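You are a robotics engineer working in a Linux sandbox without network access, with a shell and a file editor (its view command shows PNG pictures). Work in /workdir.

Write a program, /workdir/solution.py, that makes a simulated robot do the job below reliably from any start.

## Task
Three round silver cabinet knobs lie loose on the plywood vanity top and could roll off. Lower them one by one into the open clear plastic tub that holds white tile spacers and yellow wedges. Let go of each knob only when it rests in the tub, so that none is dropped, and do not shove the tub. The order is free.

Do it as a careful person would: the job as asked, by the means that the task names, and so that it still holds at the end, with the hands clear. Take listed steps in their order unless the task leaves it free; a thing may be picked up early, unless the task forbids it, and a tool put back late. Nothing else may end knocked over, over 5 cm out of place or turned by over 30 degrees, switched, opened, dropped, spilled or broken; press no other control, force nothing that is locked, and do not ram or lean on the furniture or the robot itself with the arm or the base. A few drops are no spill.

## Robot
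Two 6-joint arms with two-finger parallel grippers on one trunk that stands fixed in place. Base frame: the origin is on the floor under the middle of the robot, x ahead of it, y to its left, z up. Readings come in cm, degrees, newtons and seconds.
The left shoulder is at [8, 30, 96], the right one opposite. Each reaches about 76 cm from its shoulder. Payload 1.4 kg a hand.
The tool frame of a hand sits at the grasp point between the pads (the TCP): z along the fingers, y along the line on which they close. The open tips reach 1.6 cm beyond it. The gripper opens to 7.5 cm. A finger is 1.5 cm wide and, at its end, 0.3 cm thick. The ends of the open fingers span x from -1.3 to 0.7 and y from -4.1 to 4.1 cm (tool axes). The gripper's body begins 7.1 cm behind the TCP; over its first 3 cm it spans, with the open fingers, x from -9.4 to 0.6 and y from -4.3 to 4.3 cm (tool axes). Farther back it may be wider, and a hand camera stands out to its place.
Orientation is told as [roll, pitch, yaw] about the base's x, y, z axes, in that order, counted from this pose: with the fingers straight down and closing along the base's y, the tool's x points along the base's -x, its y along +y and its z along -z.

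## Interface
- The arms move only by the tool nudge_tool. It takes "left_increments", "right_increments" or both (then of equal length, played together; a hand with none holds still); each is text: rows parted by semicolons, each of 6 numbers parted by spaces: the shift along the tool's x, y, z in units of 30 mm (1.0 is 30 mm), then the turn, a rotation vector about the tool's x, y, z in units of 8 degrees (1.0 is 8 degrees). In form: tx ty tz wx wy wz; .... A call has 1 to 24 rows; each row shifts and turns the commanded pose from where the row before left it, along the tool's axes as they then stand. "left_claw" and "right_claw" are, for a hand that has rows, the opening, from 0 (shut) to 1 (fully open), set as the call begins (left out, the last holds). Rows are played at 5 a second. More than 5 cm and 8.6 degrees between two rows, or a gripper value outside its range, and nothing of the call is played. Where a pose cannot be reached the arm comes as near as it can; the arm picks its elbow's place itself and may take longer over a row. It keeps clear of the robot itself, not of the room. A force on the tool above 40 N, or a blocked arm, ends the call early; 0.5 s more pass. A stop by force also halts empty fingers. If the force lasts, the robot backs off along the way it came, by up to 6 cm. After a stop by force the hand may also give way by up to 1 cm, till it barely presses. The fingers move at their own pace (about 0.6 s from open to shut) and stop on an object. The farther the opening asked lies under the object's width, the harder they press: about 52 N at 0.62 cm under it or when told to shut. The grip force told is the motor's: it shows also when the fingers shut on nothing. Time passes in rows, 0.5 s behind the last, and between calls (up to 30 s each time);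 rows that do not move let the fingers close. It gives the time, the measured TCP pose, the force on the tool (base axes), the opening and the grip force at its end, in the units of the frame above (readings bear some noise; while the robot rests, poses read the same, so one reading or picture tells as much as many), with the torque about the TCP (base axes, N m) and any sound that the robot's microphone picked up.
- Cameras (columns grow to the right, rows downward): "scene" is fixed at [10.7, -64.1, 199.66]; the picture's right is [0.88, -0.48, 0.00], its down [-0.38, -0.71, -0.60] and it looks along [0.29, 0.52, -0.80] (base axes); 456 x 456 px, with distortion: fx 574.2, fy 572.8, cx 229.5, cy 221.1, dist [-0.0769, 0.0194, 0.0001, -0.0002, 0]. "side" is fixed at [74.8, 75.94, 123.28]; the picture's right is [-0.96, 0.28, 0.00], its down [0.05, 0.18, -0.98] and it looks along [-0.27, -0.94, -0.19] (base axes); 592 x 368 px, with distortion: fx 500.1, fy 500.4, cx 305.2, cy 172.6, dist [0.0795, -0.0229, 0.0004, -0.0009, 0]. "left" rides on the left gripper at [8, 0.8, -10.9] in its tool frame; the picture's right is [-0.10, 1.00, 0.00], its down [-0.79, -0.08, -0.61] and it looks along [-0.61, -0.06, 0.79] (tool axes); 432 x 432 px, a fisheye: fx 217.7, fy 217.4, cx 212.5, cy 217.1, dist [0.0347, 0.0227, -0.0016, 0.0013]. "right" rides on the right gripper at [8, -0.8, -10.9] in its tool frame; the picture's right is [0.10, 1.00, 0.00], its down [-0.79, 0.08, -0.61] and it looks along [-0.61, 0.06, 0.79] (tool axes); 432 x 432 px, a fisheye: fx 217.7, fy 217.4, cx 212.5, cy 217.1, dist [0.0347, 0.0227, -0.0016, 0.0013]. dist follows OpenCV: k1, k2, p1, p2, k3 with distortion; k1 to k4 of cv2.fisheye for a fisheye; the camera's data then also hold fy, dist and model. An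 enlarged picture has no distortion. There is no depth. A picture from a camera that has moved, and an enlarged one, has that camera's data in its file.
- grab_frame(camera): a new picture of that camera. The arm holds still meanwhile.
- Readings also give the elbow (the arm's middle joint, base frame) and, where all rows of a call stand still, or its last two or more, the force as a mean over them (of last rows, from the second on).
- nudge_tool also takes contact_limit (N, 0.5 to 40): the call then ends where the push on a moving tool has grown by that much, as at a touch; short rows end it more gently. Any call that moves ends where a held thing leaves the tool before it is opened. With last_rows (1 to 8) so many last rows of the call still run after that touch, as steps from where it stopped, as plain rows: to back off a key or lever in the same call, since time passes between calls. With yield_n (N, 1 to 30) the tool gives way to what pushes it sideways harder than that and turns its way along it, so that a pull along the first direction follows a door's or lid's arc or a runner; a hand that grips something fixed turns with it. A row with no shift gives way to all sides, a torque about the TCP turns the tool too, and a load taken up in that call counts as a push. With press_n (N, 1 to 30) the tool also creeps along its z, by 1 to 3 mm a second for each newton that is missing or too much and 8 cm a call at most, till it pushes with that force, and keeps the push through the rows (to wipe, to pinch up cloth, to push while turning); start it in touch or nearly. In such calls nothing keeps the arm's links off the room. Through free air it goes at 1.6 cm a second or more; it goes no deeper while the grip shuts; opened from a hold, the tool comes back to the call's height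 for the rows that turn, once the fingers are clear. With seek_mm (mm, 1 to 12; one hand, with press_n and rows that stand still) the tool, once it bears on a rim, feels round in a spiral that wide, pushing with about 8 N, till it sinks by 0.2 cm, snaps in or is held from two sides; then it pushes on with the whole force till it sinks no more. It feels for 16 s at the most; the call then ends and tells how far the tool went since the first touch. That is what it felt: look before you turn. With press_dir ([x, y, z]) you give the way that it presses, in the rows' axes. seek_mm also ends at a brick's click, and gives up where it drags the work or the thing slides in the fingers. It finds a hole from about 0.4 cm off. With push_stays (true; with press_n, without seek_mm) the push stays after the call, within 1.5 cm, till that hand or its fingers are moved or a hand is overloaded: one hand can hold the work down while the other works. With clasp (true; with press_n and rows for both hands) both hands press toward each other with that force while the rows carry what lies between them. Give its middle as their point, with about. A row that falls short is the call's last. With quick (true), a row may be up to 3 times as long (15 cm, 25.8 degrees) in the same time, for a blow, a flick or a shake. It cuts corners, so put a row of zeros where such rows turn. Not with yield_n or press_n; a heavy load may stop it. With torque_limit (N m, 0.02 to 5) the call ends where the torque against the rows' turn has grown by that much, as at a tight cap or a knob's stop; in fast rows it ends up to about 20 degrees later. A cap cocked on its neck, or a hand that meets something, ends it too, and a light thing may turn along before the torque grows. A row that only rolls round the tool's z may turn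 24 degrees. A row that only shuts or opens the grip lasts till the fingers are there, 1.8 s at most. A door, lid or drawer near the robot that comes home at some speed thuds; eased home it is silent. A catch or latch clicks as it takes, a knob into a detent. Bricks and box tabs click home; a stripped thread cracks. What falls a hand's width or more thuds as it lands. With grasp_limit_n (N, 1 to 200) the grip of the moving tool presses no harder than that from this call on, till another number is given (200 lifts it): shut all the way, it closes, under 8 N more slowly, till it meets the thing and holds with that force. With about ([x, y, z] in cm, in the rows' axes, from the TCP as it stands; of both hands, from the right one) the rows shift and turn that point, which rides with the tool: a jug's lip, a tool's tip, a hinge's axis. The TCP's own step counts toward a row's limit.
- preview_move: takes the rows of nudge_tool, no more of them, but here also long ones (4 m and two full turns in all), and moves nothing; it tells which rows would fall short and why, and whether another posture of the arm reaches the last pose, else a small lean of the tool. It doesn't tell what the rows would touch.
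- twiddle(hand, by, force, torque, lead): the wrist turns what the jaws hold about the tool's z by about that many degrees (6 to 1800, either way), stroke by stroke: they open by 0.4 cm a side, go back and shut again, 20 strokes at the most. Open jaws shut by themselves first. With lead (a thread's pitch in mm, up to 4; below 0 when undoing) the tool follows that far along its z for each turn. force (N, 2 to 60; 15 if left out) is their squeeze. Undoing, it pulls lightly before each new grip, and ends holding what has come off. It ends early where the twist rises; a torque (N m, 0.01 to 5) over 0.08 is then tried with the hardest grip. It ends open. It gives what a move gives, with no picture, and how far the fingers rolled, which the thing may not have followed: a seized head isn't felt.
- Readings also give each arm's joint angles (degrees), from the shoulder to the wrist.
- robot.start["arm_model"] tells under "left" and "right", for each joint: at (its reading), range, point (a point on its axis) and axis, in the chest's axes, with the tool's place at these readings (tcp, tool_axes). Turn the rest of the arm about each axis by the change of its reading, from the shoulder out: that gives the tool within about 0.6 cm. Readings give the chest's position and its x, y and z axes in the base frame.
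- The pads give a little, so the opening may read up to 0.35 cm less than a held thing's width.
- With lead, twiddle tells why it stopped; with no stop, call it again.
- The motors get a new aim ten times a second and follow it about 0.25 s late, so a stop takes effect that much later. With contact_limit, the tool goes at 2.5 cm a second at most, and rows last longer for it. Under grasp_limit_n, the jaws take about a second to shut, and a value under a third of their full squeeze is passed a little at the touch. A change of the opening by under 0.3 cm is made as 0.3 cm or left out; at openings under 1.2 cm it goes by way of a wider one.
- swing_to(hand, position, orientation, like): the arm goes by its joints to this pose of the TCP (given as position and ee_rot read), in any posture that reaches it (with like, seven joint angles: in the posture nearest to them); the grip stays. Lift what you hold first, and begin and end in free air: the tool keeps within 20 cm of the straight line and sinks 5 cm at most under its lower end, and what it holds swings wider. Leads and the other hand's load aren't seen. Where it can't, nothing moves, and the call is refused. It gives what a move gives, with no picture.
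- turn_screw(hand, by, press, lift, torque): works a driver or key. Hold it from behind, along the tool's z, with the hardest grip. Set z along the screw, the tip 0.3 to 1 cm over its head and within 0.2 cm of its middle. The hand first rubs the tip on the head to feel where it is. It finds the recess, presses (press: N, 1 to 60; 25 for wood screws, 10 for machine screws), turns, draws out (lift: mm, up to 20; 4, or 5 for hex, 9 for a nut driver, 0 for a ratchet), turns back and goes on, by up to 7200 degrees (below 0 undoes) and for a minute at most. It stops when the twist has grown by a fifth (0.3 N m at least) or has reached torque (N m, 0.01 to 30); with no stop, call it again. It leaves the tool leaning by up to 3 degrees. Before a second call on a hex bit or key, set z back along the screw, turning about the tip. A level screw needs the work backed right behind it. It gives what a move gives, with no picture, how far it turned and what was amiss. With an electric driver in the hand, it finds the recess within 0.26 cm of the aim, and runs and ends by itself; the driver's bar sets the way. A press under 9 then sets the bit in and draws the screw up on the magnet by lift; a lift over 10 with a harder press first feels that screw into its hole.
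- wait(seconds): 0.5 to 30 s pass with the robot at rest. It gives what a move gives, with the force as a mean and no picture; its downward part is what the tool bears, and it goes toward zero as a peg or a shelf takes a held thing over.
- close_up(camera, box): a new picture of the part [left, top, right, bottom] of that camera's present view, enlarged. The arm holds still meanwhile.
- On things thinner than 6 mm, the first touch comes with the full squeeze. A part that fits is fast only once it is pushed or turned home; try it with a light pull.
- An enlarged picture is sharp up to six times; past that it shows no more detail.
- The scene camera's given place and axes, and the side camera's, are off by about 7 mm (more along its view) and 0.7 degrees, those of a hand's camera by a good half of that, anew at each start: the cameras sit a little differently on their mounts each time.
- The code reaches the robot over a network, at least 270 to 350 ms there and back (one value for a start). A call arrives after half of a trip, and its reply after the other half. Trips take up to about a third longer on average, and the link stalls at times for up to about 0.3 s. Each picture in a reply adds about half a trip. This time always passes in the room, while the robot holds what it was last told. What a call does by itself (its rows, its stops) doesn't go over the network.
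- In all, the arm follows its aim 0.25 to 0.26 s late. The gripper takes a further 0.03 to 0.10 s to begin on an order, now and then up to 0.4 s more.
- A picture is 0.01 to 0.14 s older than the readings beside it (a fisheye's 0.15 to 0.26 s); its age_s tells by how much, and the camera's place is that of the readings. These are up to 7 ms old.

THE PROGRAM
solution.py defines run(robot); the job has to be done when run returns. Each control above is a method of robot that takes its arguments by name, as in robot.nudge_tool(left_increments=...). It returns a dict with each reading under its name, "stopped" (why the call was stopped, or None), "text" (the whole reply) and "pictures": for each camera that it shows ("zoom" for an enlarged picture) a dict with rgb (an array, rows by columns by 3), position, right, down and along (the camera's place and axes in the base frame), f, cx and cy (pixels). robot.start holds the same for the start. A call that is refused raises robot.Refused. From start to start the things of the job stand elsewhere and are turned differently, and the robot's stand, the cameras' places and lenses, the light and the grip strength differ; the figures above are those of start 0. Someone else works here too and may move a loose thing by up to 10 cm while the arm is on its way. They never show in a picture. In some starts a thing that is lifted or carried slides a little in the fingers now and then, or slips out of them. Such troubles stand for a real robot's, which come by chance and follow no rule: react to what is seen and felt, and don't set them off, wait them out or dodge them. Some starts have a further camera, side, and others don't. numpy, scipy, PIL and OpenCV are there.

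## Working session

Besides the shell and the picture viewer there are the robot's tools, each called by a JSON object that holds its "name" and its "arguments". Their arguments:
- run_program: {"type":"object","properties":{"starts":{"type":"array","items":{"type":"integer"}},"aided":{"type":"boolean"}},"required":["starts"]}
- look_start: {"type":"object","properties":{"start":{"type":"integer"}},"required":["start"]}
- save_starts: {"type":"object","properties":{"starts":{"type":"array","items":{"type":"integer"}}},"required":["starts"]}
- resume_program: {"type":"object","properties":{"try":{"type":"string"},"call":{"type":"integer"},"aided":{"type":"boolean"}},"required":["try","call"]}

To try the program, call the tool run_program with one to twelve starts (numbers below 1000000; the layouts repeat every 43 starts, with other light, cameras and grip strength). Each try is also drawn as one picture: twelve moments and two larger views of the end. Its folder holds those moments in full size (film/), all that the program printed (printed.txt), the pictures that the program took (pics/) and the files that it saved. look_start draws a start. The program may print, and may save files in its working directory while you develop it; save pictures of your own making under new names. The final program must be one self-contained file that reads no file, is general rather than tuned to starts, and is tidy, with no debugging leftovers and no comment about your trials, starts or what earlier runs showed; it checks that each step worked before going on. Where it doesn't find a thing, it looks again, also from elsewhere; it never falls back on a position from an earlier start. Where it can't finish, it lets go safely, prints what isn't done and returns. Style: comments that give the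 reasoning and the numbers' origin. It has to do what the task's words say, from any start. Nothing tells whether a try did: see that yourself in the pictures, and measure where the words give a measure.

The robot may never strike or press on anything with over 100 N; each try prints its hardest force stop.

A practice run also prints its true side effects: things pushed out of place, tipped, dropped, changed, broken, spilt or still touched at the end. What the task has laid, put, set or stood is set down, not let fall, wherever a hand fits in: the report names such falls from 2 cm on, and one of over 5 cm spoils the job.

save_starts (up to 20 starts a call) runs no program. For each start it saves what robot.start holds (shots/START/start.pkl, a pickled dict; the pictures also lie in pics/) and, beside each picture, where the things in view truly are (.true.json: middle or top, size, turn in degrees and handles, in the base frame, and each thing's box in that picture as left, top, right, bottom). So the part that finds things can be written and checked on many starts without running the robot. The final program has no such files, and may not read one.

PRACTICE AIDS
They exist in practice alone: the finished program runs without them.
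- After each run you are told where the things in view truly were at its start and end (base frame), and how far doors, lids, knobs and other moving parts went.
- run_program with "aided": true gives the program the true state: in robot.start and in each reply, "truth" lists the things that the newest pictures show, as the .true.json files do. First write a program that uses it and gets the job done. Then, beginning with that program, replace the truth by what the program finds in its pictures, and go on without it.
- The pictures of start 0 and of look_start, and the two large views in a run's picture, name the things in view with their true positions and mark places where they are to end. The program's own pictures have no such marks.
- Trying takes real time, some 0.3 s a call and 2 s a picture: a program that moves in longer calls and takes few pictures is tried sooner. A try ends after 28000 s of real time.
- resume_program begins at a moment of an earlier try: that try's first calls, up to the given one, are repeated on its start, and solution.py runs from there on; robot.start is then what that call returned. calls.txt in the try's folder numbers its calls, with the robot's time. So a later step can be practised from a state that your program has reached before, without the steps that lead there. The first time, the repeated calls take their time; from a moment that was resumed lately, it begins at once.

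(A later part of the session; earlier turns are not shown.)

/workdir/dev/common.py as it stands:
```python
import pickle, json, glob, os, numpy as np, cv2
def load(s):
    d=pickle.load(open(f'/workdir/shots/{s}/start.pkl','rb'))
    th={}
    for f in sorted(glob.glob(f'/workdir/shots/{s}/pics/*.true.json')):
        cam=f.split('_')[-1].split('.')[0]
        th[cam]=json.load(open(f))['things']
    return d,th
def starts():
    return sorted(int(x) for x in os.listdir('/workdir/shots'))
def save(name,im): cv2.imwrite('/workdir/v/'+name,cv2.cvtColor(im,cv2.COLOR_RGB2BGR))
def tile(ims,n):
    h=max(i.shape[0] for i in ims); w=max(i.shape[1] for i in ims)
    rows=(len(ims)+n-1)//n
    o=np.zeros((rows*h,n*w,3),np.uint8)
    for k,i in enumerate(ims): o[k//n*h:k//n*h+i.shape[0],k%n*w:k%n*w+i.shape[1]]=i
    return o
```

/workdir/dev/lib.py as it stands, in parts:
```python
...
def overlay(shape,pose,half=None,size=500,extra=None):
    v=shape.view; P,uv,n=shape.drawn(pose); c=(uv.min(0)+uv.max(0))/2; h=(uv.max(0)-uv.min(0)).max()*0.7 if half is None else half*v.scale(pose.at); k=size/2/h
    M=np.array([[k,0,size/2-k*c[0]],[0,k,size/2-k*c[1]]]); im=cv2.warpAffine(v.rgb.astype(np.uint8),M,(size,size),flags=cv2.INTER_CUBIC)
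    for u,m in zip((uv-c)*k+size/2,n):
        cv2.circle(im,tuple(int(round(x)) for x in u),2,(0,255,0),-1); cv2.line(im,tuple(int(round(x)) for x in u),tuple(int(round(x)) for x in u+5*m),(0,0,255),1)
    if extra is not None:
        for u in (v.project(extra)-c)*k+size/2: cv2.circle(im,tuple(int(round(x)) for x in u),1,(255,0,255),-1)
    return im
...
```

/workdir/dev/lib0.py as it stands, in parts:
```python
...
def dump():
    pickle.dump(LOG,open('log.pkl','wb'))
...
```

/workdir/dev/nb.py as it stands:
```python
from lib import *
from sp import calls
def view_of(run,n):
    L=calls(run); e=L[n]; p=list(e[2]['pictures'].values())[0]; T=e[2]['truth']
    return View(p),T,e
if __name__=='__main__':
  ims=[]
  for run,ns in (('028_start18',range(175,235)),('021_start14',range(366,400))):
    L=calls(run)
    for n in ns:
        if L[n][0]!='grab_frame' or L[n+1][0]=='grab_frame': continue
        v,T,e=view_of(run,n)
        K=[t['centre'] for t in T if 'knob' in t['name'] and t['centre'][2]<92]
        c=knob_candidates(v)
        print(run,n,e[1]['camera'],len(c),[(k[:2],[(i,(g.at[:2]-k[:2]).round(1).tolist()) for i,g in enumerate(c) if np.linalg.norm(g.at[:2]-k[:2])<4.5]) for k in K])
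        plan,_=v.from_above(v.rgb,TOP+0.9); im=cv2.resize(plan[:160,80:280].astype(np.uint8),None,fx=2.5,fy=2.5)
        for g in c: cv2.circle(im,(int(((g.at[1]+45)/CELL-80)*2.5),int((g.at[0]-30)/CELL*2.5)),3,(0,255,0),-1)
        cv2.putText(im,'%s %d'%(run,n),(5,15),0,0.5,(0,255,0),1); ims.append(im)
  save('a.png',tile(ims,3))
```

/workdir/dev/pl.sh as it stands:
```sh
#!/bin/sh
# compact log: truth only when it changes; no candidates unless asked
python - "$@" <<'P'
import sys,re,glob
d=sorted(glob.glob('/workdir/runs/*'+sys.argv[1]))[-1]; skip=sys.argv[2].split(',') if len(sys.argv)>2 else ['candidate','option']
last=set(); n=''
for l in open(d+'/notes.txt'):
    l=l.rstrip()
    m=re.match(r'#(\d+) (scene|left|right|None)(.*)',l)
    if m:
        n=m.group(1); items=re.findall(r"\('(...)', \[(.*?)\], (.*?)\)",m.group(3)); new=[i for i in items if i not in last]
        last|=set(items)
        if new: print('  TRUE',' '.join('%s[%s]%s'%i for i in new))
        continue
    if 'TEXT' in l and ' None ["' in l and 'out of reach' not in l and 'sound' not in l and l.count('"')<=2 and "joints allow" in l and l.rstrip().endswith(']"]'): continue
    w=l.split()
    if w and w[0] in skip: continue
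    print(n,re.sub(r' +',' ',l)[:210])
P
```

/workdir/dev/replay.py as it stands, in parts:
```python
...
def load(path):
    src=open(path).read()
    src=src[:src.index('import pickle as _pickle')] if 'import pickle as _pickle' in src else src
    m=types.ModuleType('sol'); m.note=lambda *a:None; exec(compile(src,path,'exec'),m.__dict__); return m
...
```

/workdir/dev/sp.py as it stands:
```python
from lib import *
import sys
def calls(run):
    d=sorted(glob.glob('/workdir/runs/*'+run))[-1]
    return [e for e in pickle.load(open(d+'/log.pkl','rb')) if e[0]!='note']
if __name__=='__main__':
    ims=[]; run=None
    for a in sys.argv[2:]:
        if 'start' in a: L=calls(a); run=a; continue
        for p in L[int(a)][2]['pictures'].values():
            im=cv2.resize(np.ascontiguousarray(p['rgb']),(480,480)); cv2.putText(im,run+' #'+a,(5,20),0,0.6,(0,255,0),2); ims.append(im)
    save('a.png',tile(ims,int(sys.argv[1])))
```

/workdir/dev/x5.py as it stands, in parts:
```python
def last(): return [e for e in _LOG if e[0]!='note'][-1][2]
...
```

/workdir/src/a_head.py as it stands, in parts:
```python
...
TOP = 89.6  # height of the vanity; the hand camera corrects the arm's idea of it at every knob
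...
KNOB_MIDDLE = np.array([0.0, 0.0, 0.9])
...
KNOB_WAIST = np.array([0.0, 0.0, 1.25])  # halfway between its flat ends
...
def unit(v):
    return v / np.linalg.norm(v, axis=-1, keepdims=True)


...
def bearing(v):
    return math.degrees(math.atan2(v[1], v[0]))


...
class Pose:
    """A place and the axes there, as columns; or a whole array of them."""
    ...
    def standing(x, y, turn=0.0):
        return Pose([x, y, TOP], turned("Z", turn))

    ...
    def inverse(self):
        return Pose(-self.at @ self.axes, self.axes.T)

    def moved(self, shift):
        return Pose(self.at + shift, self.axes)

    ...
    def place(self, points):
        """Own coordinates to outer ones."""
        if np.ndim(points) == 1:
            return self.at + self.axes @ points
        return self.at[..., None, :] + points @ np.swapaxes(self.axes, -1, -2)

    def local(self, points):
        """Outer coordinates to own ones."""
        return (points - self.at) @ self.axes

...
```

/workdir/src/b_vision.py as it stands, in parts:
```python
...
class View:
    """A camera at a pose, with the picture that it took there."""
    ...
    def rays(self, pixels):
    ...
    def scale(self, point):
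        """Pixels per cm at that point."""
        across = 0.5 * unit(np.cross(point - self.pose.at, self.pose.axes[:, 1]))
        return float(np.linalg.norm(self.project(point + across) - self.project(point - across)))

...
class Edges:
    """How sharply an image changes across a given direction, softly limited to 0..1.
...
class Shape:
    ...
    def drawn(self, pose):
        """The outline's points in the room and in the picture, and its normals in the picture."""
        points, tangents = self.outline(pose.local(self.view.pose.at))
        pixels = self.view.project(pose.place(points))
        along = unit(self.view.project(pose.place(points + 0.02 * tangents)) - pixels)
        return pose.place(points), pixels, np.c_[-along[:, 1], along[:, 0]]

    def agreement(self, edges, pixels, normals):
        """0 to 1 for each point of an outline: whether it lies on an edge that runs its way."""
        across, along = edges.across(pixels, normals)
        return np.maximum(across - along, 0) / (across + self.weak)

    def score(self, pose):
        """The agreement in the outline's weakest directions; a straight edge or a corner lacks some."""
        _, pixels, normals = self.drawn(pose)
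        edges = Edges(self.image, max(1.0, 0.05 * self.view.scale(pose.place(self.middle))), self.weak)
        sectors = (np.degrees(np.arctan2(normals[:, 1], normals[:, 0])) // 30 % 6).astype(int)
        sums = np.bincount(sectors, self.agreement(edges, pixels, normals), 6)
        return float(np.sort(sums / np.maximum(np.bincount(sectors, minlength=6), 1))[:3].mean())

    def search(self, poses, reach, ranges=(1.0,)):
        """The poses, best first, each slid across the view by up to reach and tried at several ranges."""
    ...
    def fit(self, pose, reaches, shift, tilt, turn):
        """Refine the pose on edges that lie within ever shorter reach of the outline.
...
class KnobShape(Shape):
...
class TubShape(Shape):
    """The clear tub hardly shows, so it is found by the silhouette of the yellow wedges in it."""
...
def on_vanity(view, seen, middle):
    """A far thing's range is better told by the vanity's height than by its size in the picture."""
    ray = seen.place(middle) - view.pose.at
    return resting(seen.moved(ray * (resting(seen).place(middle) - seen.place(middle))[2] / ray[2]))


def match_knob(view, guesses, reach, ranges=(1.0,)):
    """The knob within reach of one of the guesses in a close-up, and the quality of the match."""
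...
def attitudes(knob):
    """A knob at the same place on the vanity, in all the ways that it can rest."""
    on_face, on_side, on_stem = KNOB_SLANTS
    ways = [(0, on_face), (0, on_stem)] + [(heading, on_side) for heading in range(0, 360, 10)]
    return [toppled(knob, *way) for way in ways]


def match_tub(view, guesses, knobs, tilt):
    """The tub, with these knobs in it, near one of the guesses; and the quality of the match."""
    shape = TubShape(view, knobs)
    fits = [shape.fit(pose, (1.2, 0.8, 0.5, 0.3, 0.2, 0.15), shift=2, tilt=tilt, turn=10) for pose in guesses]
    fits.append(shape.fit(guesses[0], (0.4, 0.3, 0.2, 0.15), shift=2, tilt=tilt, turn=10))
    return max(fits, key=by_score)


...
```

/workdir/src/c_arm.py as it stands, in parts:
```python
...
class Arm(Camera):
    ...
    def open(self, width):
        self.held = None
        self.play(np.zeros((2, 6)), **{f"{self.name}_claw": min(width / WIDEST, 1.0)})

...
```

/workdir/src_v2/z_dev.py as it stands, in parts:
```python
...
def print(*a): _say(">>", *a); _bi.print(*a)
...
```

View /workdir/v/a.png

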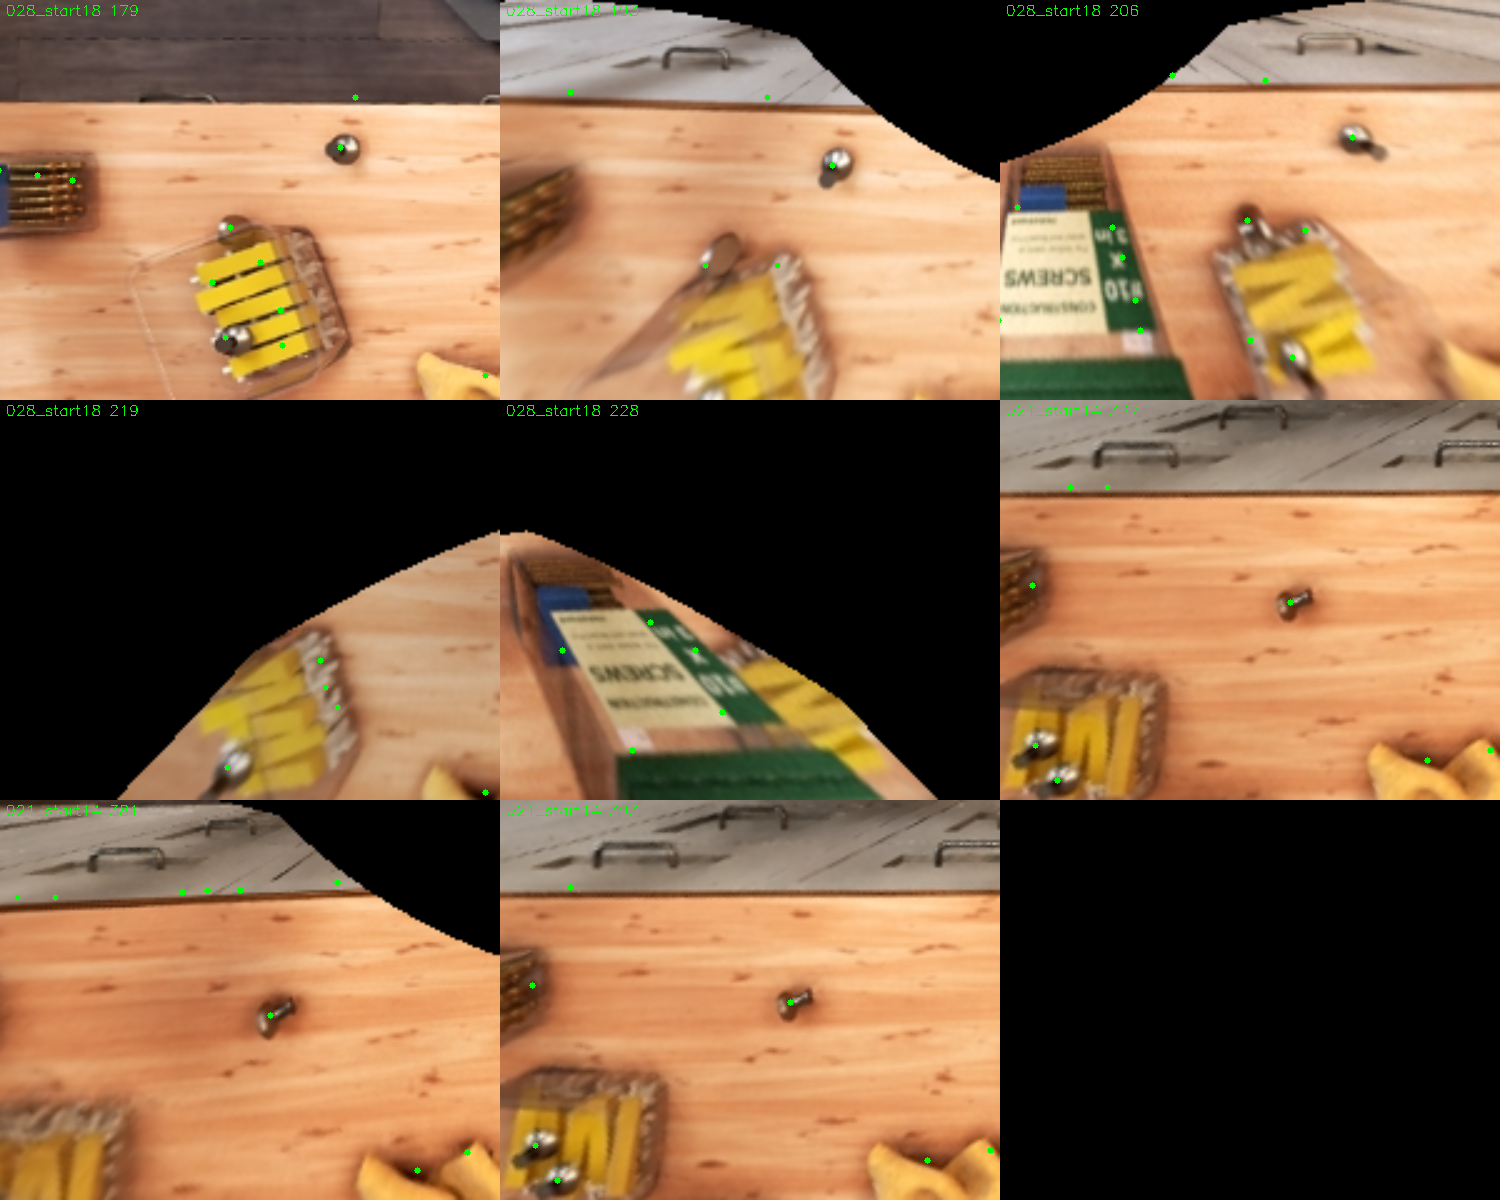

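```bash
cd /workdir/dev; cat > nb2.py <<'E'
from nb import *
import time
def true_pose(t):
    # yaw -> heading of the axis is unknown in general; only the middle is used
    return np.array(t['centre'])
ims=[]
v,T,e=view_of('028_start18',208)
g=Pose.standing(52.0,-0.3)
print('scale',v.scale(g.at))
shape=KnobShape(v)
for ranges in ((0.88,1.0,1.12),):
    t=time.time(); S=shape.search(attitudes(g),1.2,ranges); print(time.time()-t)
    for p in S[:38]:
        k,_=shape.fit(p,(0.3,0.2,0.12,0.08,0.08),shift=1,tilt=6,turn=0.01)
        print('%5.0f %5.1f %s  s %.2f -> %5.0f %5.1f %s %.2f'%(bearing(p.axes[:,2]),np.degrees(np.arccos(p.axes[2,2])),p.place(KNOB_WAIST),shape.score(p),bearing(k.axes[:,2]),np.degrees(np.arccos(k.axes[2,2])),k.place(KNOB_WAIST),shape.score(k)))
        if len(ims)<3 or -75<bearing(p.axes[:,2])<-45: ims.append(overlay(shape,k,half=3,size=400))
save('a.png',tile(ims,3))
E
python nb2.py
```

```text
scale 22.693234308268273
1.063150405883789
  -60 110.6 [51.95 -0.03 90.99]  s 0.25 ->   -58 110.1 [51.96 -0.05 91.02] 0.25
  -50 110.6 [55.5   2.33 87.75]  s 0.20 ->   -49 109.9 [55.51  2.34 87.77] 0.16
   50 110.6 [52.01  0.23 90.79]  s 0.28 ->    50 109.8 [52.07  0.3  90.7 ] 0.30
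   40 110.6 [52.06  0.1  90.75]  s 0.29 ->    41 109.3 [52.08  0.14 90.78] 0.30
   60 110.6 [51.9   0.21 90.71]  s 0.28 ->    60 109.5 [52.04  0.36 90.64] 0.27
  -70 110.6 [54.87  1.91 87.  ]  s 0.03 ->   -67 108.5 [54.92  1.99 86.91] 0.07
   30 110.6 [52.08 -0.05 90.65]  s 0.27 ->    30 109.2 [52.2   0.08 90.65] 0.24
   70 110.6 [51.91  0.28 90.79]  s 0.24 ->    70 108.9 [51.92  0.33 90.76] 0.24
 -150 110.6 [52.26 -0.38 91.35]  s 0.23 ->  -147 108.7 [52.38 -0.39 91.34] 0.19
 -170 110.6 [55.93  1.66 88.04]  s 0.19 ->  -168 111.0 [55.8   1.52 88.13] 0.20
   20 110.6 [55.54  2.33 87.43]  s 0.19 ->    19 111.1 [55.45  2.22 87.49] 0.19
    0   0.0 [54.97  2.51 87.42]  s 0.24 ->    56   1.3 [54.93  2.53 87.46] 0.26
   80 110.6 [55.96  2.7  88.18]  s 0.24 ->    80 110.8 [56.08  2.77 88.16] 0.21
 -160 110.6 [52.58 -0.7  91.42]  s 0.17 ->  -161 109.8 [52.63 -0.71 91.36] 0.21
 -140 110.6 [52.26 -0.46 91.3 ]  s 0.17 ->  -142 108.3 [52.32 -0.45 91.34] 0.21
  -40 110.6 [48.95 -2.21 94.66]  s 0.22 ->   -39 109.0 [48.9  -2.25 94.72] 0.21
   10 110.6 [55.71  2.2  87.52]  s 0.19 ->    11 112.0 [55.55  2.16 87.53] 0.15
  -30 110.6 [48.9  -2.23 94.54]  s 0.25 ->   -31 110.7 [49.   -2.17 94.57] 0.25
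    0 110.6 [56.35  2.05 88.06]  s 0.17 ->     3 109.6 [56.28  2.   88.16] 0.17
  -10 110.6 [56.49  1.7  87.99]  s 0.21 ->   -11 109.8 [56.52  1.78 87.99] 0.19
    0 180.0 [51.39 -0.56 90.11]  s 0.25 ->   -93 179.5 [51.45 -0.47 89.99] 0.24
 -120 110.6 [52.38 -0.7  91.2 ]  s 0.23 ->  -120 110.5 [52.28 -0.85 91.33] 0.20
 -130 110.6 [52.46 -0.65 91.34]  s 0.21 ->  -129 108.8 [52.5  -0.59 91.2 ] 0.18
  -20 110.6 [56.51  1.67 88.04]  s 0.19 ->   -21 109.5 [56.63  1.64 88.12] 0.20
  180 110.6 [56.05  1.61 88.09]  s 0.14 ->  -179 111.4 [56.06  1.52 88.01] 0.18
  160 110.6 [48.53 -2.26 94.52]  s 0.20 ->   160 109.3 [48.48 -2.23 94.55] 0.16
  -80 110.6 [55.51  2.09 87.78]  s 0.23 ->   -78 109.2 [55.58  2.15 87.95] 0.22
 -110 110.6 [52.32 -0.63 91.16]  s 0.18 ->  -110 110.1 [52.21 -0.7  91.24] 0.21
   90 110.6 [55.63  2.79 87.99]  s 0.21 ->    90 112.1 [55.76  2.89 87.93] 0.20
  170 110.6 [51.79  0.31 91.29]  s 0.19 ->   169 111.1 [51.84  0.31 91.29] 0.17
  100 110.6 [55.54  2.75 87.93]  s 0.22 ->   101 112.7 [55.57  2.83 87.91] 0.22
  120 110.6 [55.31  2.82 87.89]  s 0.16 ->   119 112.0 [55.33  2.76 87.92] 0.18
  110 110.6 [55.36  2.84 87.89]  s 0.16 ->   110 112.3 [55.39  2.81 87.89] 0.19
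 -100 110.6 [52.26 -0.55 91.13]  s 0.19 ->   -99 109.0 [52.28 -0.55 91.16] 0.20
  -90 110.6 [52.42 -0.56 91.21]  s 0.19 ->   -89 109.4 [52.45 -0.58 91.2 ] 0.17
  150 110.6 [51.55  0.36 90.98]  s 0.15 ->   153 112.8 [51.55  0.28 91.04] 0.14
  130 110.6 [51.85  0.18 91.01]  s 0.16 ->   129 109.5 [51.8   0.18 91.  ] 0.15
  140 110.6 [48.69 -2.48 94.38]  s 0.19 ->   137 110.1 [48.72 -2.45 94.41] 0.15
```

View /workdir/v/a.png

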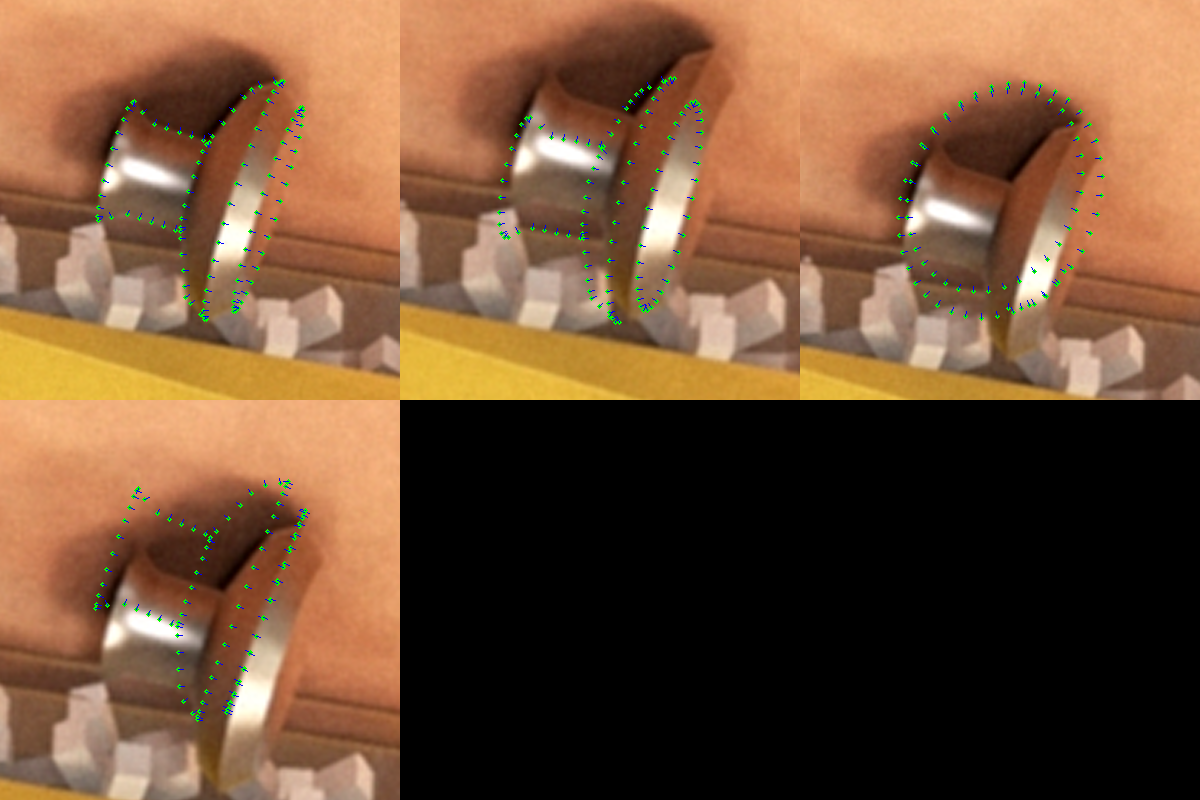

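```bash
cd /workdir/dev; nproc; cat > sc1.py <<'E'
from lib import *
import multiprocessing as mp
cv2.setNumThreads(1)
def items():
    out=[]; seen=set()
    for d in sorted(glob.glob('/workdir/runs/01[5-9]_*')+glob.glob('/workdir/runs/02[0-9]_*')+glob.glob('/workdir/runs/03*')):
        try: L=pickle.load(open(d+'/log.pkl','rb'))
        except Exception: continue
        n=-1
        for e in L:
            if e[0]!='note':
                n+=1; last=e
            elif e[1]=='candidate' and 'truth' in last[2] and last[0]=='close_up':
                p=last[2]['pictures']['zoom']; v=View(p); ray=v.rays((v.size/2.)[None])[0]; g=v.pose.at+ray*(TOP+0.9-v.pose.at[2])/ray[2]
                key=(d,last[1]['camera'],tuple((g[:2]/1.0).round()))
                if key in seen: continue
                seen.add(key)
                T=[t for t in last[2]['truth'] if 'knob' in t['name']]
                out.append((d.split('/')[-1],n,last[1]['camera'],p,g,T))
    return out
def scores(shape,pose):
    _,pixels,normals=shape.drawn(pose)
    edges=Edges(shape.image,max(1.0,0.05*shape.view.scale(pose.place(shape.middle))),shape.weak)
    a=shape.agreement(edges,pixels,normals)
    return a,normals
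def work(it):
    run,n,cam,p,g,T=it
    v=View(p); shape=KnobShape(v)
    S=shape.search(attitudes(Pose.standing(*g[:2])),1.2,(1.0,) if cam=='scene' else (0.88,1.0,1.12))
    H=[]
    for s in S[:4]+[Pose.standing(*g[:2])]:
        k,_=shape.fit(s,(0.3,0.2,0.12,0.08,0.08),shift=1,tilt=6,turn=0.01)
        k,_=shape.fit(k,(0.3,0.2,0.12,0.08,0.08),shift=1,tilt=6,turn=0.01)
        H.append((k.at,k.axes,*scores(shape,k)))
    return run,n,cam,g,T,H,v.pose.at
if __name__=='__main__':
    I=items(); print(len(I))
    with mp.Pool() as P: R=P.map(work,I,chunksize=4)
    pickle.dump(R,open('sc1.pkl','wb'))
E
time OMP_NUM_THREADS=1 OPENBLAS_NUM_THREADS=1 python sc1.py
```

```text
2
430
real	3m18.458s
user	6m27.592s
sys	0m1.627s
```

```bash
cd /workdir/dev; cat > sc2.py <<'E'
from lib import *
import scipy.linalg as sl
R=pickle.load(open('sc1.pkl','rb'))
def cur(a,n):
    s=(np.degrees(np.arctan2(n[:,1],n[:,0]))//30%6).astype(int)
    return np.sort(np.bincount(s,a,6)/np.maximum(np.bincount(s,minlength=6),1))[:3].mean()
def eig(a,n): return sl.eigh((n.T*a)@n,n.T@n,eigvals_only=True)[0]
F=dict(cur=cur,mean=lambda a,n:a.mean(),avg=lambda a,n:(cur(a,n)+a.mean())/2,eig=eig,ce=lambda a,n:(cur(a,n)+eig(a,n))/2,
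   c2m=lambda a,n:(2*cur(a,n)+a.mean())/3)
for name,f in F.items():
    up,ly,fa=[],[],[]
    for run,n,cam,g,T,H,eye in R:
        sc=[f(a,nn) for _,_,a,nn in H]; b=int(np.argmax(sc)); at,ax=H[b][:2]; mid=at+1.25*ax[:,2]
        ray=unit(mid-eye)
        t=min(T,key=lambda t:np.linalg.norm(np.cross(t['centre']-eye,ray))) if T else None
        d=np.linalg.norm(np.cross(t['centre']-eye,ray)) if t else 99
        if d<(3 if cam=='scene' else 5):
            if t['centre'][2]>92: continue
            ok=abs(np.degrees(np.arccos(ax[2,2]))-t['tilt'])<30
            (up if t['tilt']<30 else ly).append((round(sc[b],2),run[:3]+run[9:],n,cam[0],'' if ok else 'WRONG'))
        else: fa.append((round(sc[b],2),run[:3]+run[9:],n,cam[0]))
    P=lambda L:' '.join('%.2f(%s)'%(x[0],','.join(map(str,x[1:]))) for x in L)
    print('==',name,len(up),len(ly),len(fa)); print(' up ',P(sorted(up)[:7])); print(' ly ',P(sorted(ly)[:8])); print(' fa ',P(sorted(fa)[::-1][:8]))
E
python sc2.py
```

```text
== cur 153 17 237
 up  0.13(0210,164,r,WRONG) 0.16(0210,170,r,WRONG) 0.17(0185,16,s,WRONG) 0.17(0265,16,s,WRONG) 0.30(02812,28,l,WRONG) 0.32(02812,24,l,WRONG) 0.35(0210,138,r,WRONG)
 ly  0.31(02818,208,r,) 0.37(02619,167,s,) 0.40(02619,142,s,) 0.40(0274,248,s,) 0.41(02114,104,s,) 0.42(0216,256,s,) 0.42(02818,123,s,) 0.43(02114,372,s,)
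 fa  0.35(0265,25,l) 0.35(0185,24,l) 0.30(02818,229,r) 0.25(0265,24,l) 0.25(02514,41,r) 0.23(02514,24,l) 0.23(02114,385,l) 0.22(0210,283,r)
== mean 153 17 238
 up  0.27(0185,16,s,WRONG) 0.27(0265,16,s,WRONG) 0.31(0210,170,r,WRONG) 0.32(0210,164,r,WRONG) 0.37(02812,28,l,WRONG) 0.38(02812,24,l,WRONG) 0.38(02812,25,l,WRONG)
 ly  0.37(02818,208,r,) 0.49(02114,302,s,) 0.50(02114,372,s,) 0.50(02619,142,s,) 0.51(02114,104,s,) 0.51(02114,215,s,) 0.51(02114,382,l,) 0.51(02619,167,s,)
 fa  0.46(02114,379,s) 0.45(02514,66,r) 0.44(02514,12,s) 0.42(02114,375,s) 0.42(0185,24,l) 0.41(02514,18,l) 0.41(02514,8,s) 0.40(02710,136,s)
== avg 153 17 238
 up  0.18(0210,164,r,WRONG) 0.21(0210,170,r,WRONG) 0.22(0185,16,s,WRONG) 0.22(0265,16,s,WRONG) 0.34(02812,28,l,WRONG) 0.35(02812,24,l,WRONG) 0.36(02812,25,l,WRONG)
 ly  0.33(02818,208,r,) 0.44(02619,167,s,) 0.45(02619,142,s,) 0.46(02114,104,s,) 0.46(02114,302,s,) 0.46(0274,248,s,) 0.47(02114,372,s,) 0.47(02114,382,l,)
 fa  0.38(0265,25,l) 0.38(0185,24,l) 0.33(02818,229,r) 0.31(02514,41,r) 0.29(02514,19,l) 0.28(02514,66,r) 0.27(02818,256,s) 0.27(02818,190,s)
== eig 153 17 237
 up  0.13(0210,164,r,WRONG) 0.19(0210,170,r,WRONG) 0.24(0185,16,s,WRONG) 0.24(0265,16,s,WRONG) 0.32(02812,28,l,WRONG) 0.33(02812,24,l,WRONG) 0.36(02812,25,l,WRONG)
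 ly  0.31(02818,208,r,) 0.43(02818,123,s,) 0.45(02114,215,s,) 0.46(0274,248,s,) 0.47(02114,302,s,) 0.47(02619,167,s,) 0.47(0274,101,s,) 0.48(02114,189,s,)
 fa  0.40(0185,24,l) 0.38(0265,25,l) 0.31(02818,229,r) 0.28(02818,189,s) 0.28(02818,188,s) 0.28(02514,41,r) 0.27(0265,24,l) 0.27(02514,66,r)
== ce 153 17 238
 up  0.13(0210,164,r,WRONG) 0.17(0210,170,r,WRONG) 0.20(0265,16,s,WRONG) 0.21(0185,16,s,WRONG) 0.31(02812,28,l,WRONG) 0.33(02812,24,l,WRONG) 0.36(02812,25,l,WRONG)
 ly  0.31(02818,208,r,) 0.42(02619,167,s,) 0.42(02818,123,s,) 0.43(0274,248,s,) 0.44(02619,142,s,) 0.45(02114,104,s,) 0.45(02114,215,s,) 0.45(0274,101,s,)
 fa  0.37(0265,25,l) 0.37(0185,24,l) 0.30(02818,229,r) 0.26(0265,24,l) 0.26(02514,41,r) 0.24(02514,53,l) 0.24(02514,24,l) 0.24(02114,385,l)
== c2m 153 17 238
 up  0.17(0210,164,r,WRONG) 0.19(0210,170,r,WRONG) 0.20(0185,16,s,WRONG) 0.20(0265,16,s,WRONG) 0.32(02812,28,l,WRONG) 0.34(02812,24,l,WRONG) 0.36(0210,138,r,WRONG)
 ly  0.32(02818,208,r,) 0.41(02619,167,s,) 0.43(02619,142,s,) 0.44(02114,104,s,) 0.44(0274,248,s,) 0.45(02114,372,s,) 0.45(02818,123,s,) 0.46(02114,302,s,)
 fa  0.37(0265,25,l) 0.37(0185,24,l) 0.32(02818,229,r) 0.29(02514,41,r) 0.27(02514,19,l) 0.26(0265,24,l) 0.26(02514,24,l) 0.25(02114,385,l)
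```

```bash
cd /workdir/dev; python sp.py 4 028_start12 24 25 28 026_start5 16 24 25 021_start0 138 164 170 028_start18 229 234 025_start14 41; cd ..; dev/pl.sh 028_start12 via,lower,stayed,look,mount,task | cut -c1-150 | sed -n 1,45p
```

```text
  TRUE cab[51.5, 21.9, 90.8]0 cle[60.3, 1.4, 93.5]112.0 cab[41.1, -14.1, 90.8]0 cab[44.0, -2.0, 90.8]0
10  box <[ 47.75 -19. 89.6 ] yaw100 ax[0. 0.]> 0.47
11  tub scene <[59.26 1.46 89.6 ] yaw112 ax[0. 0.]> 0.57
12  candidate scene <[50.61 22.03 89.6 ] yaw-0 ax[ 0. -0.]> 0.60
13  candidate scene <[42.91 -1.91 89.6 ] yaw0 ax[0. 0.]> 0.64
14  candidate scene <[ 76.75 -12.83 91.22] h-70 t69.4> 0.12
15  candidate scene <[80.21 -5.24 91.22] h-161 t69.4> 0.09
16  candidate scene <[ 71.27 -27.93 91.22] h-90 t69.4> 0.10
17  candidate scene <[66.95 16.57 91.22] h59 t69.4> 0.13
18  candidate scene <[74.73 -6.1 91.22] h89 t69.4> 0.07
19  candidate scene <[77.97 20.07 91.22] h151 t69.4> 0.07
20  candidate scene <[64.65 19.55 91.22] h-100 t69.4> 0.21
21  candidate scene <[77.74 4.68 91.22] h-39 t69.4> 0.14
24  candidate left <[52.99 21.77 89.6 ] yaw-0 ax[ 0. -0.]> 0.52
25  candidate left <[45.18 -2.3 89.6 ] yaw-0 ax[ 0. -0.]> 0.58
26  candidate left <[84.51 18.77 91.22] h-70 t69.4> 0.17
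27  candidate left <[68.18 23.25 89.6 ] yaw-0 ax[ 0. -0.]> 0.06
28  candidate left <[ 42.13 -14.39 89.6 ] yaw-0 ax[ 0. -0.]> 0.58
28  ways <[50.61 22.03 89.6 ] yaw-0 ax[ 0. -0.]> [('left', None, 1.67), ('right', None, -inf)]
28  ways <[42.91 -1.91 89.6 ] yaw0 ax[0. 0.]> [('left', None, 1.67), ('right', None, 2.1)]
28  ways <[ 42.13 -14.39 89.6 ] yaw-0 ax[ 0. -0.]> [('left', None, 0.02), ('right', None, -0.22), ('left', 0, -inf), ('right', 0, -inf)]
28  pick left <[ 42.18 -14.44 89.6 ] h-43 t50.0> 0.61
28  pick left <[ 42.18 -14.44 89.6 ] h-43 t50.0> 0.61
35  sight left <[ 41.22 -14.52 90.35] yaw0 ax[-1.1 1.6]> 0.47 <[ 42.24 -14.63 95.87] h-44 t56.7>
35  pick left <[ 41.16 -14.42 89.6 ] h-37 t47.5> 1.25
38  sight left <[ 40.95 -14.69 89.59] yaw0 ax[-0.8 0.4]> 0.47 <[ 41.33 -14.57 93.03] h-38 t50.8>
40  sight left <[ 40.92 -14.7 89.61] yaw-0 ax[-0.1 -0.1]> 0.46 <[ 40.94 -14.84 91.65] h-37 t49.2>
43  other <[ 40.81 -14.57 89.65] yaw0 ax[-1.2 -0.1]> 0.33 0.33
43  sight left <[ 40.81 -14.57 89.65] yaw0 ax[-1.2 -0.1]> 0.33 <[ 40.88 -14.71 89.72] h-37 t47.5>
43  rim [-0.14 0.06 -0.33] [ 0.05 -0.12 0.07] [-0.04 -0.01 -0.66]
43  shut 3.04
43  shut 2.99
  TRUE cab[41.0, -14.0, 91.3]0
47  held [-0.37 0.03 0.14] 0.51 0.28 2.99
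47  ways <[50.61 22.03 89.6 ] yaw-0 ax[ 0. -0.]> [('left', None, 1.88), ('right', None, -inf)]
47  ways <[42.91 -1.91 89.6 ] yaw0 ax[0. 0.]> [('left', None, 1.88), ('right', None, 2.1)]
47  drop [-2.25 2.4 3.17] <[57.76 -1.21 93.05] h-78 t50.5> <[ 57.66 -1.17 100.68] h-74 t55.0> 1.45
  TRUE cab[54.9, 7.0, 105.5]10
51  held [-0.3 0. 0.01] 0.61 0.43 2.99
52  tub sight <[58.95 0.54 89.01] yaw111 ax[-0.5 0. ]> 0.21 <[59.26 1.46 89.6 ] yaw112 ax[0. 0.]> <[ 55.25 6.72 103.86] h-73 t54.8> 3.50
53  drop [-2.25 2.4 3.17] <[57.82 -1.35 93.02] h-78 t50.5> <[ 57.72 -1.31 100.66] h-74 t55.0> 1.49
  TRUE cab[57.2, -0.6, 102.3]9
55  tub sight <[60.81 1.3 89.18] yaw112 ax[-0.9 -2.7]> 0.39 <[59.26 1.46 89.6 ] yaw112 ax[0. 0.]> <[ 57.44 -1.08 100.85] h-74 t54.8> 3.50
55  learnt [-1.4 0.59 -0.28] [ 0.81 1.04 -1.5 ]
55  drop [-2.25 2.4 3.17] <[57.84 -1.4 93.08] h-78 t53.5> <[ 57.73 -1.35 100.71] h-74 t57.9> 0.99
```

View /workdir/v/a.png

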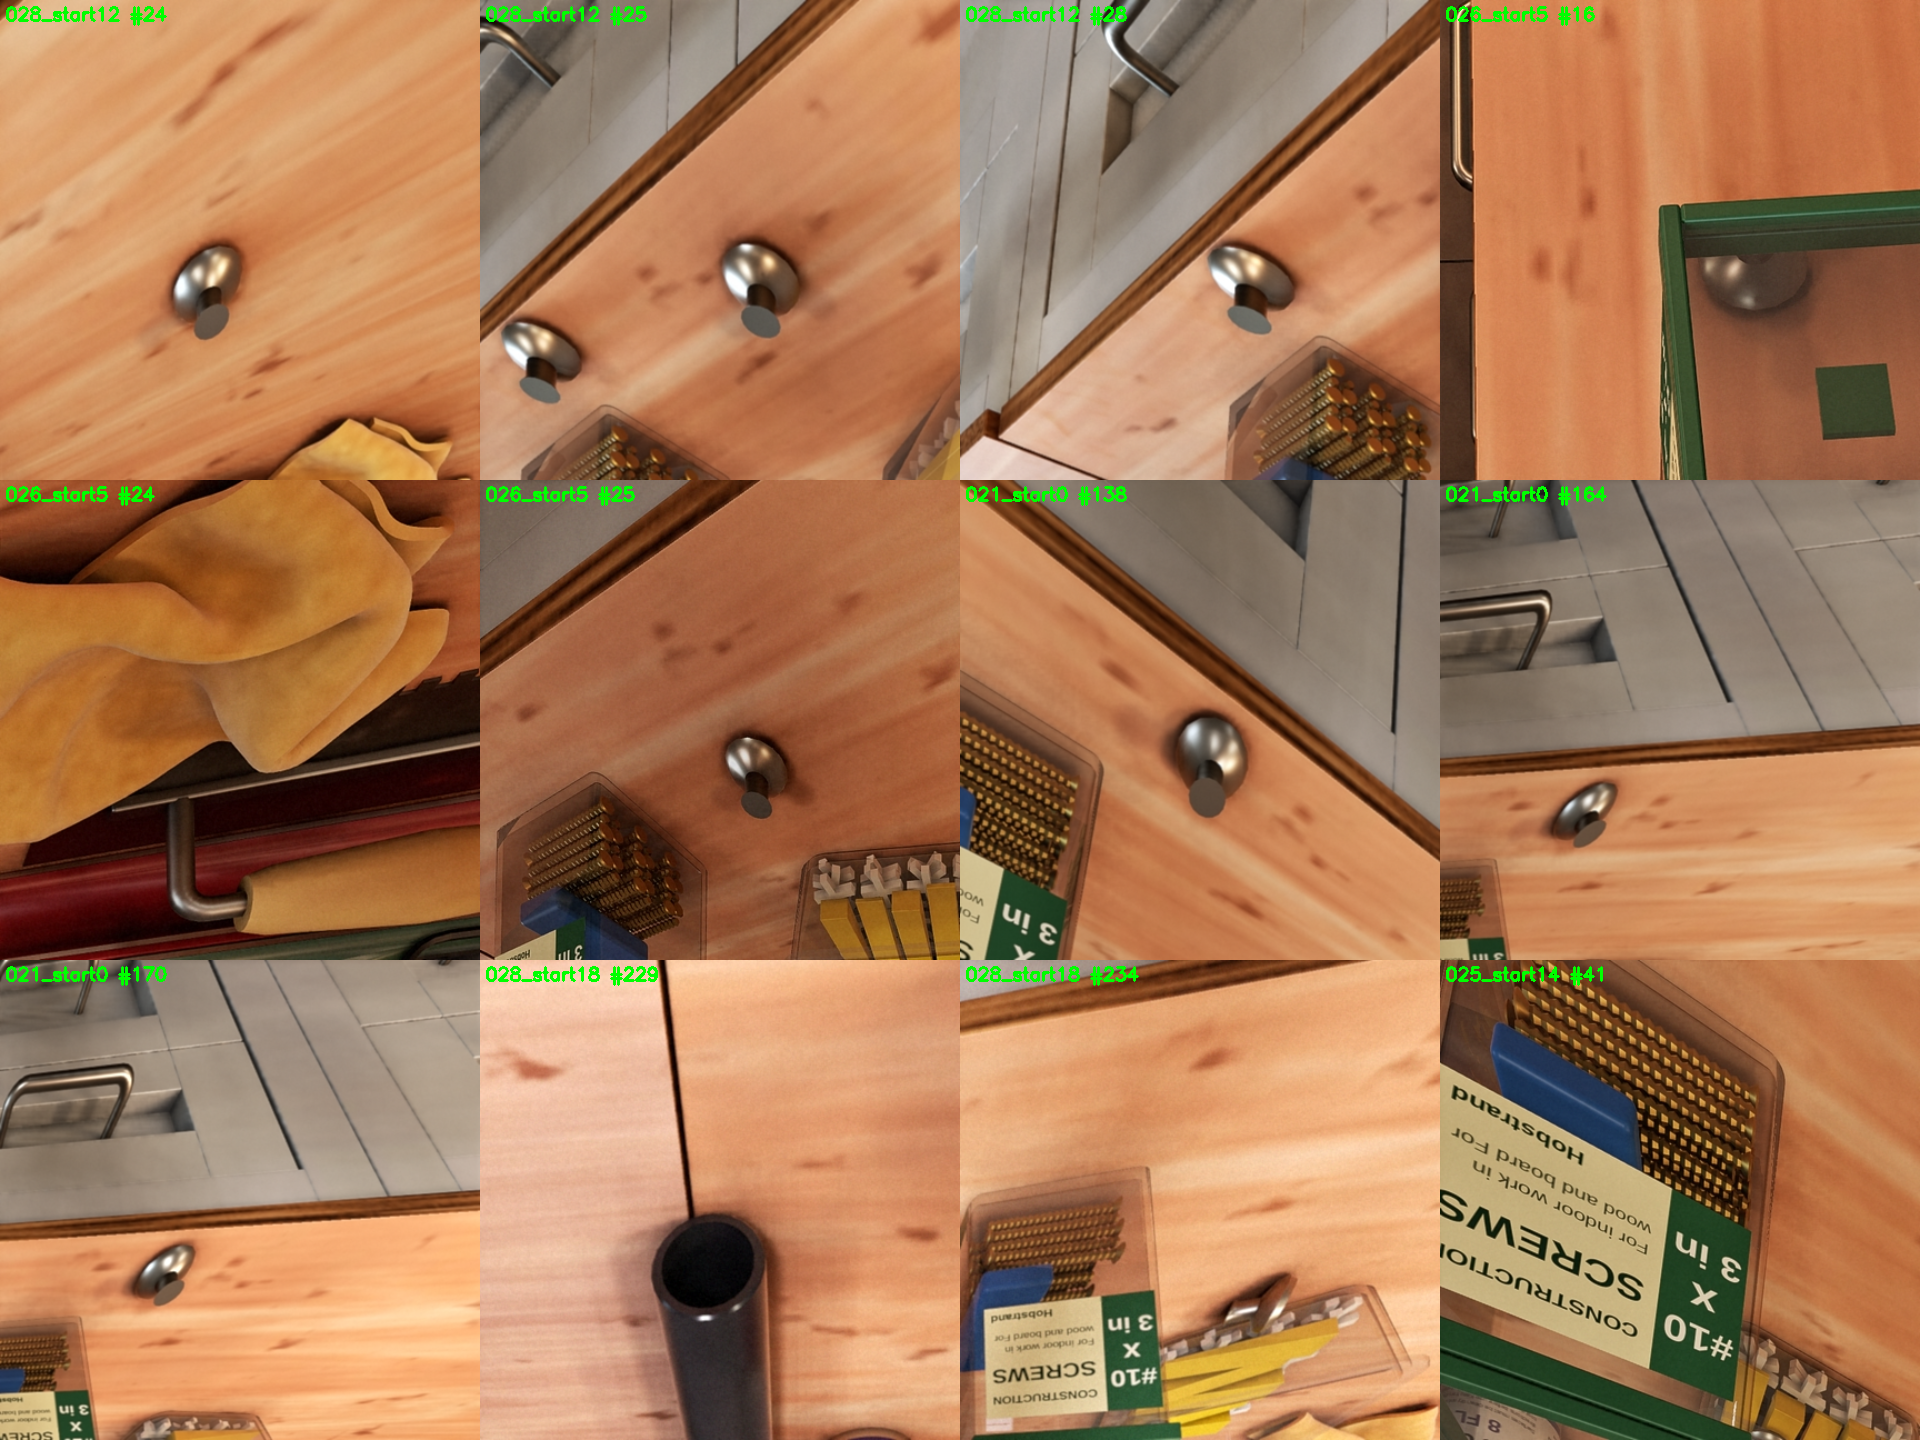

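```bash
cd /workdir/dev; cat > nb3.py <<'E'
from nb import *
ims=[]
v,T,e=view_of('028_start18',181)
g=Pose.standing(52.8,-2.0)
k,q=match_knob(v,attitudes(g),1.2); k2=on_vanity(v,k,KNOB_MIDDLE); print('scene',k2.place(KNOB_WAIST),bearing(k.axes[:,2]),q); ims.append(overlay(KnobShape(v),k,half=3,size=400))
for run,ns in (('028_start18',(159,161,162,208,392)),('027_start4',(313,317))):
  for n in ns:
    v,T,e=view_of(run,n)
    t=[t for t in T if 'tub' in t['name']][0]
    kn=min([x for x in T if 'knob' in x['name'] and x['centre'][2]<92],key=lambda x:np.linalg.norm(np.subtract(x['centre'],t['centre'])))
    true=Pose.standing(*t['centre'][:2],t['yaw'])
    st=[true.inverse()@Pose(np.array(x['centre'])-[0,0,1.25],np.eye(3)) for x in T if 'knob' in x['name'] and x['centre'][2]>92]
    seen,q=match_tub(v,[true.moved([0.6,-0.8,0.3])],st,tilt=3)
    k,qk=match_knob(v,attitudes(Pose.standing(*kn['centre'][:2])),3,(0.92,1,1.08))
    print(run,n,'tub q %.2f'%q,seen.at-true.at,'knob q %.2f'%qk,'in tub frame',seen.local(k.place(KNOB_WAIST)),'true',true.local(np.array(kn['centre'])))
    ims.append(overlay(TubShape(v,st),seen,size=400))
save('a.png',tile(ims,4))
E
python nb3.py
```

```text
scene [53.06 -1.61 90.78] -58.82376478964021 0.3568393595918429
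028_start18 159 tub q 0.47 [ 0.5   0.47 -0.04] knob q 0.42 in tub frame [-0.86  8.91  1.23] true [-0.75  8.64  1.1 ]
028_start18 161 tub q 0.45 [0.5  0.43 0.03] knob q 0.46 in tub frame [-0.88  8.86  1.18] true [-0.75  8.64  1.1 ]
028_start18 162 tub q 0.32 [ 0.5   0.2  -0.24] knob q 0.45 in tub frame [-1.07  8.82  1.04] true [-0.75  8.64  1.1 ]
028_start18 208 tub q 0.54 [ 0.01  1.29 -0.45] knob q 0.30 in tub frame [-0.91  8.78  1.67] true [-0.97  8.44  1.1 ]
028_start18 392 tub q 0.45 [ 0.41 -0.8   0.92] knob q 0.43 in tub frame [-0.88  8.33  1.2 ] true [-0.97  8.44  1.1 ]
027_start4 313 tub q 0.37 [ 0.23 -0.42 -0.11] knob q 0.38 in tub frame [-8.73 -1.44  1.28] true [-8.34 -1.65  1.1 ]
027_start4 317 tub q 0.37 [-0.   -0.07 -0.01] knob q 0.32 in tub frame [-8.46 -1.69  1.06] true [-8.48 -1.69  1.1 ]
```

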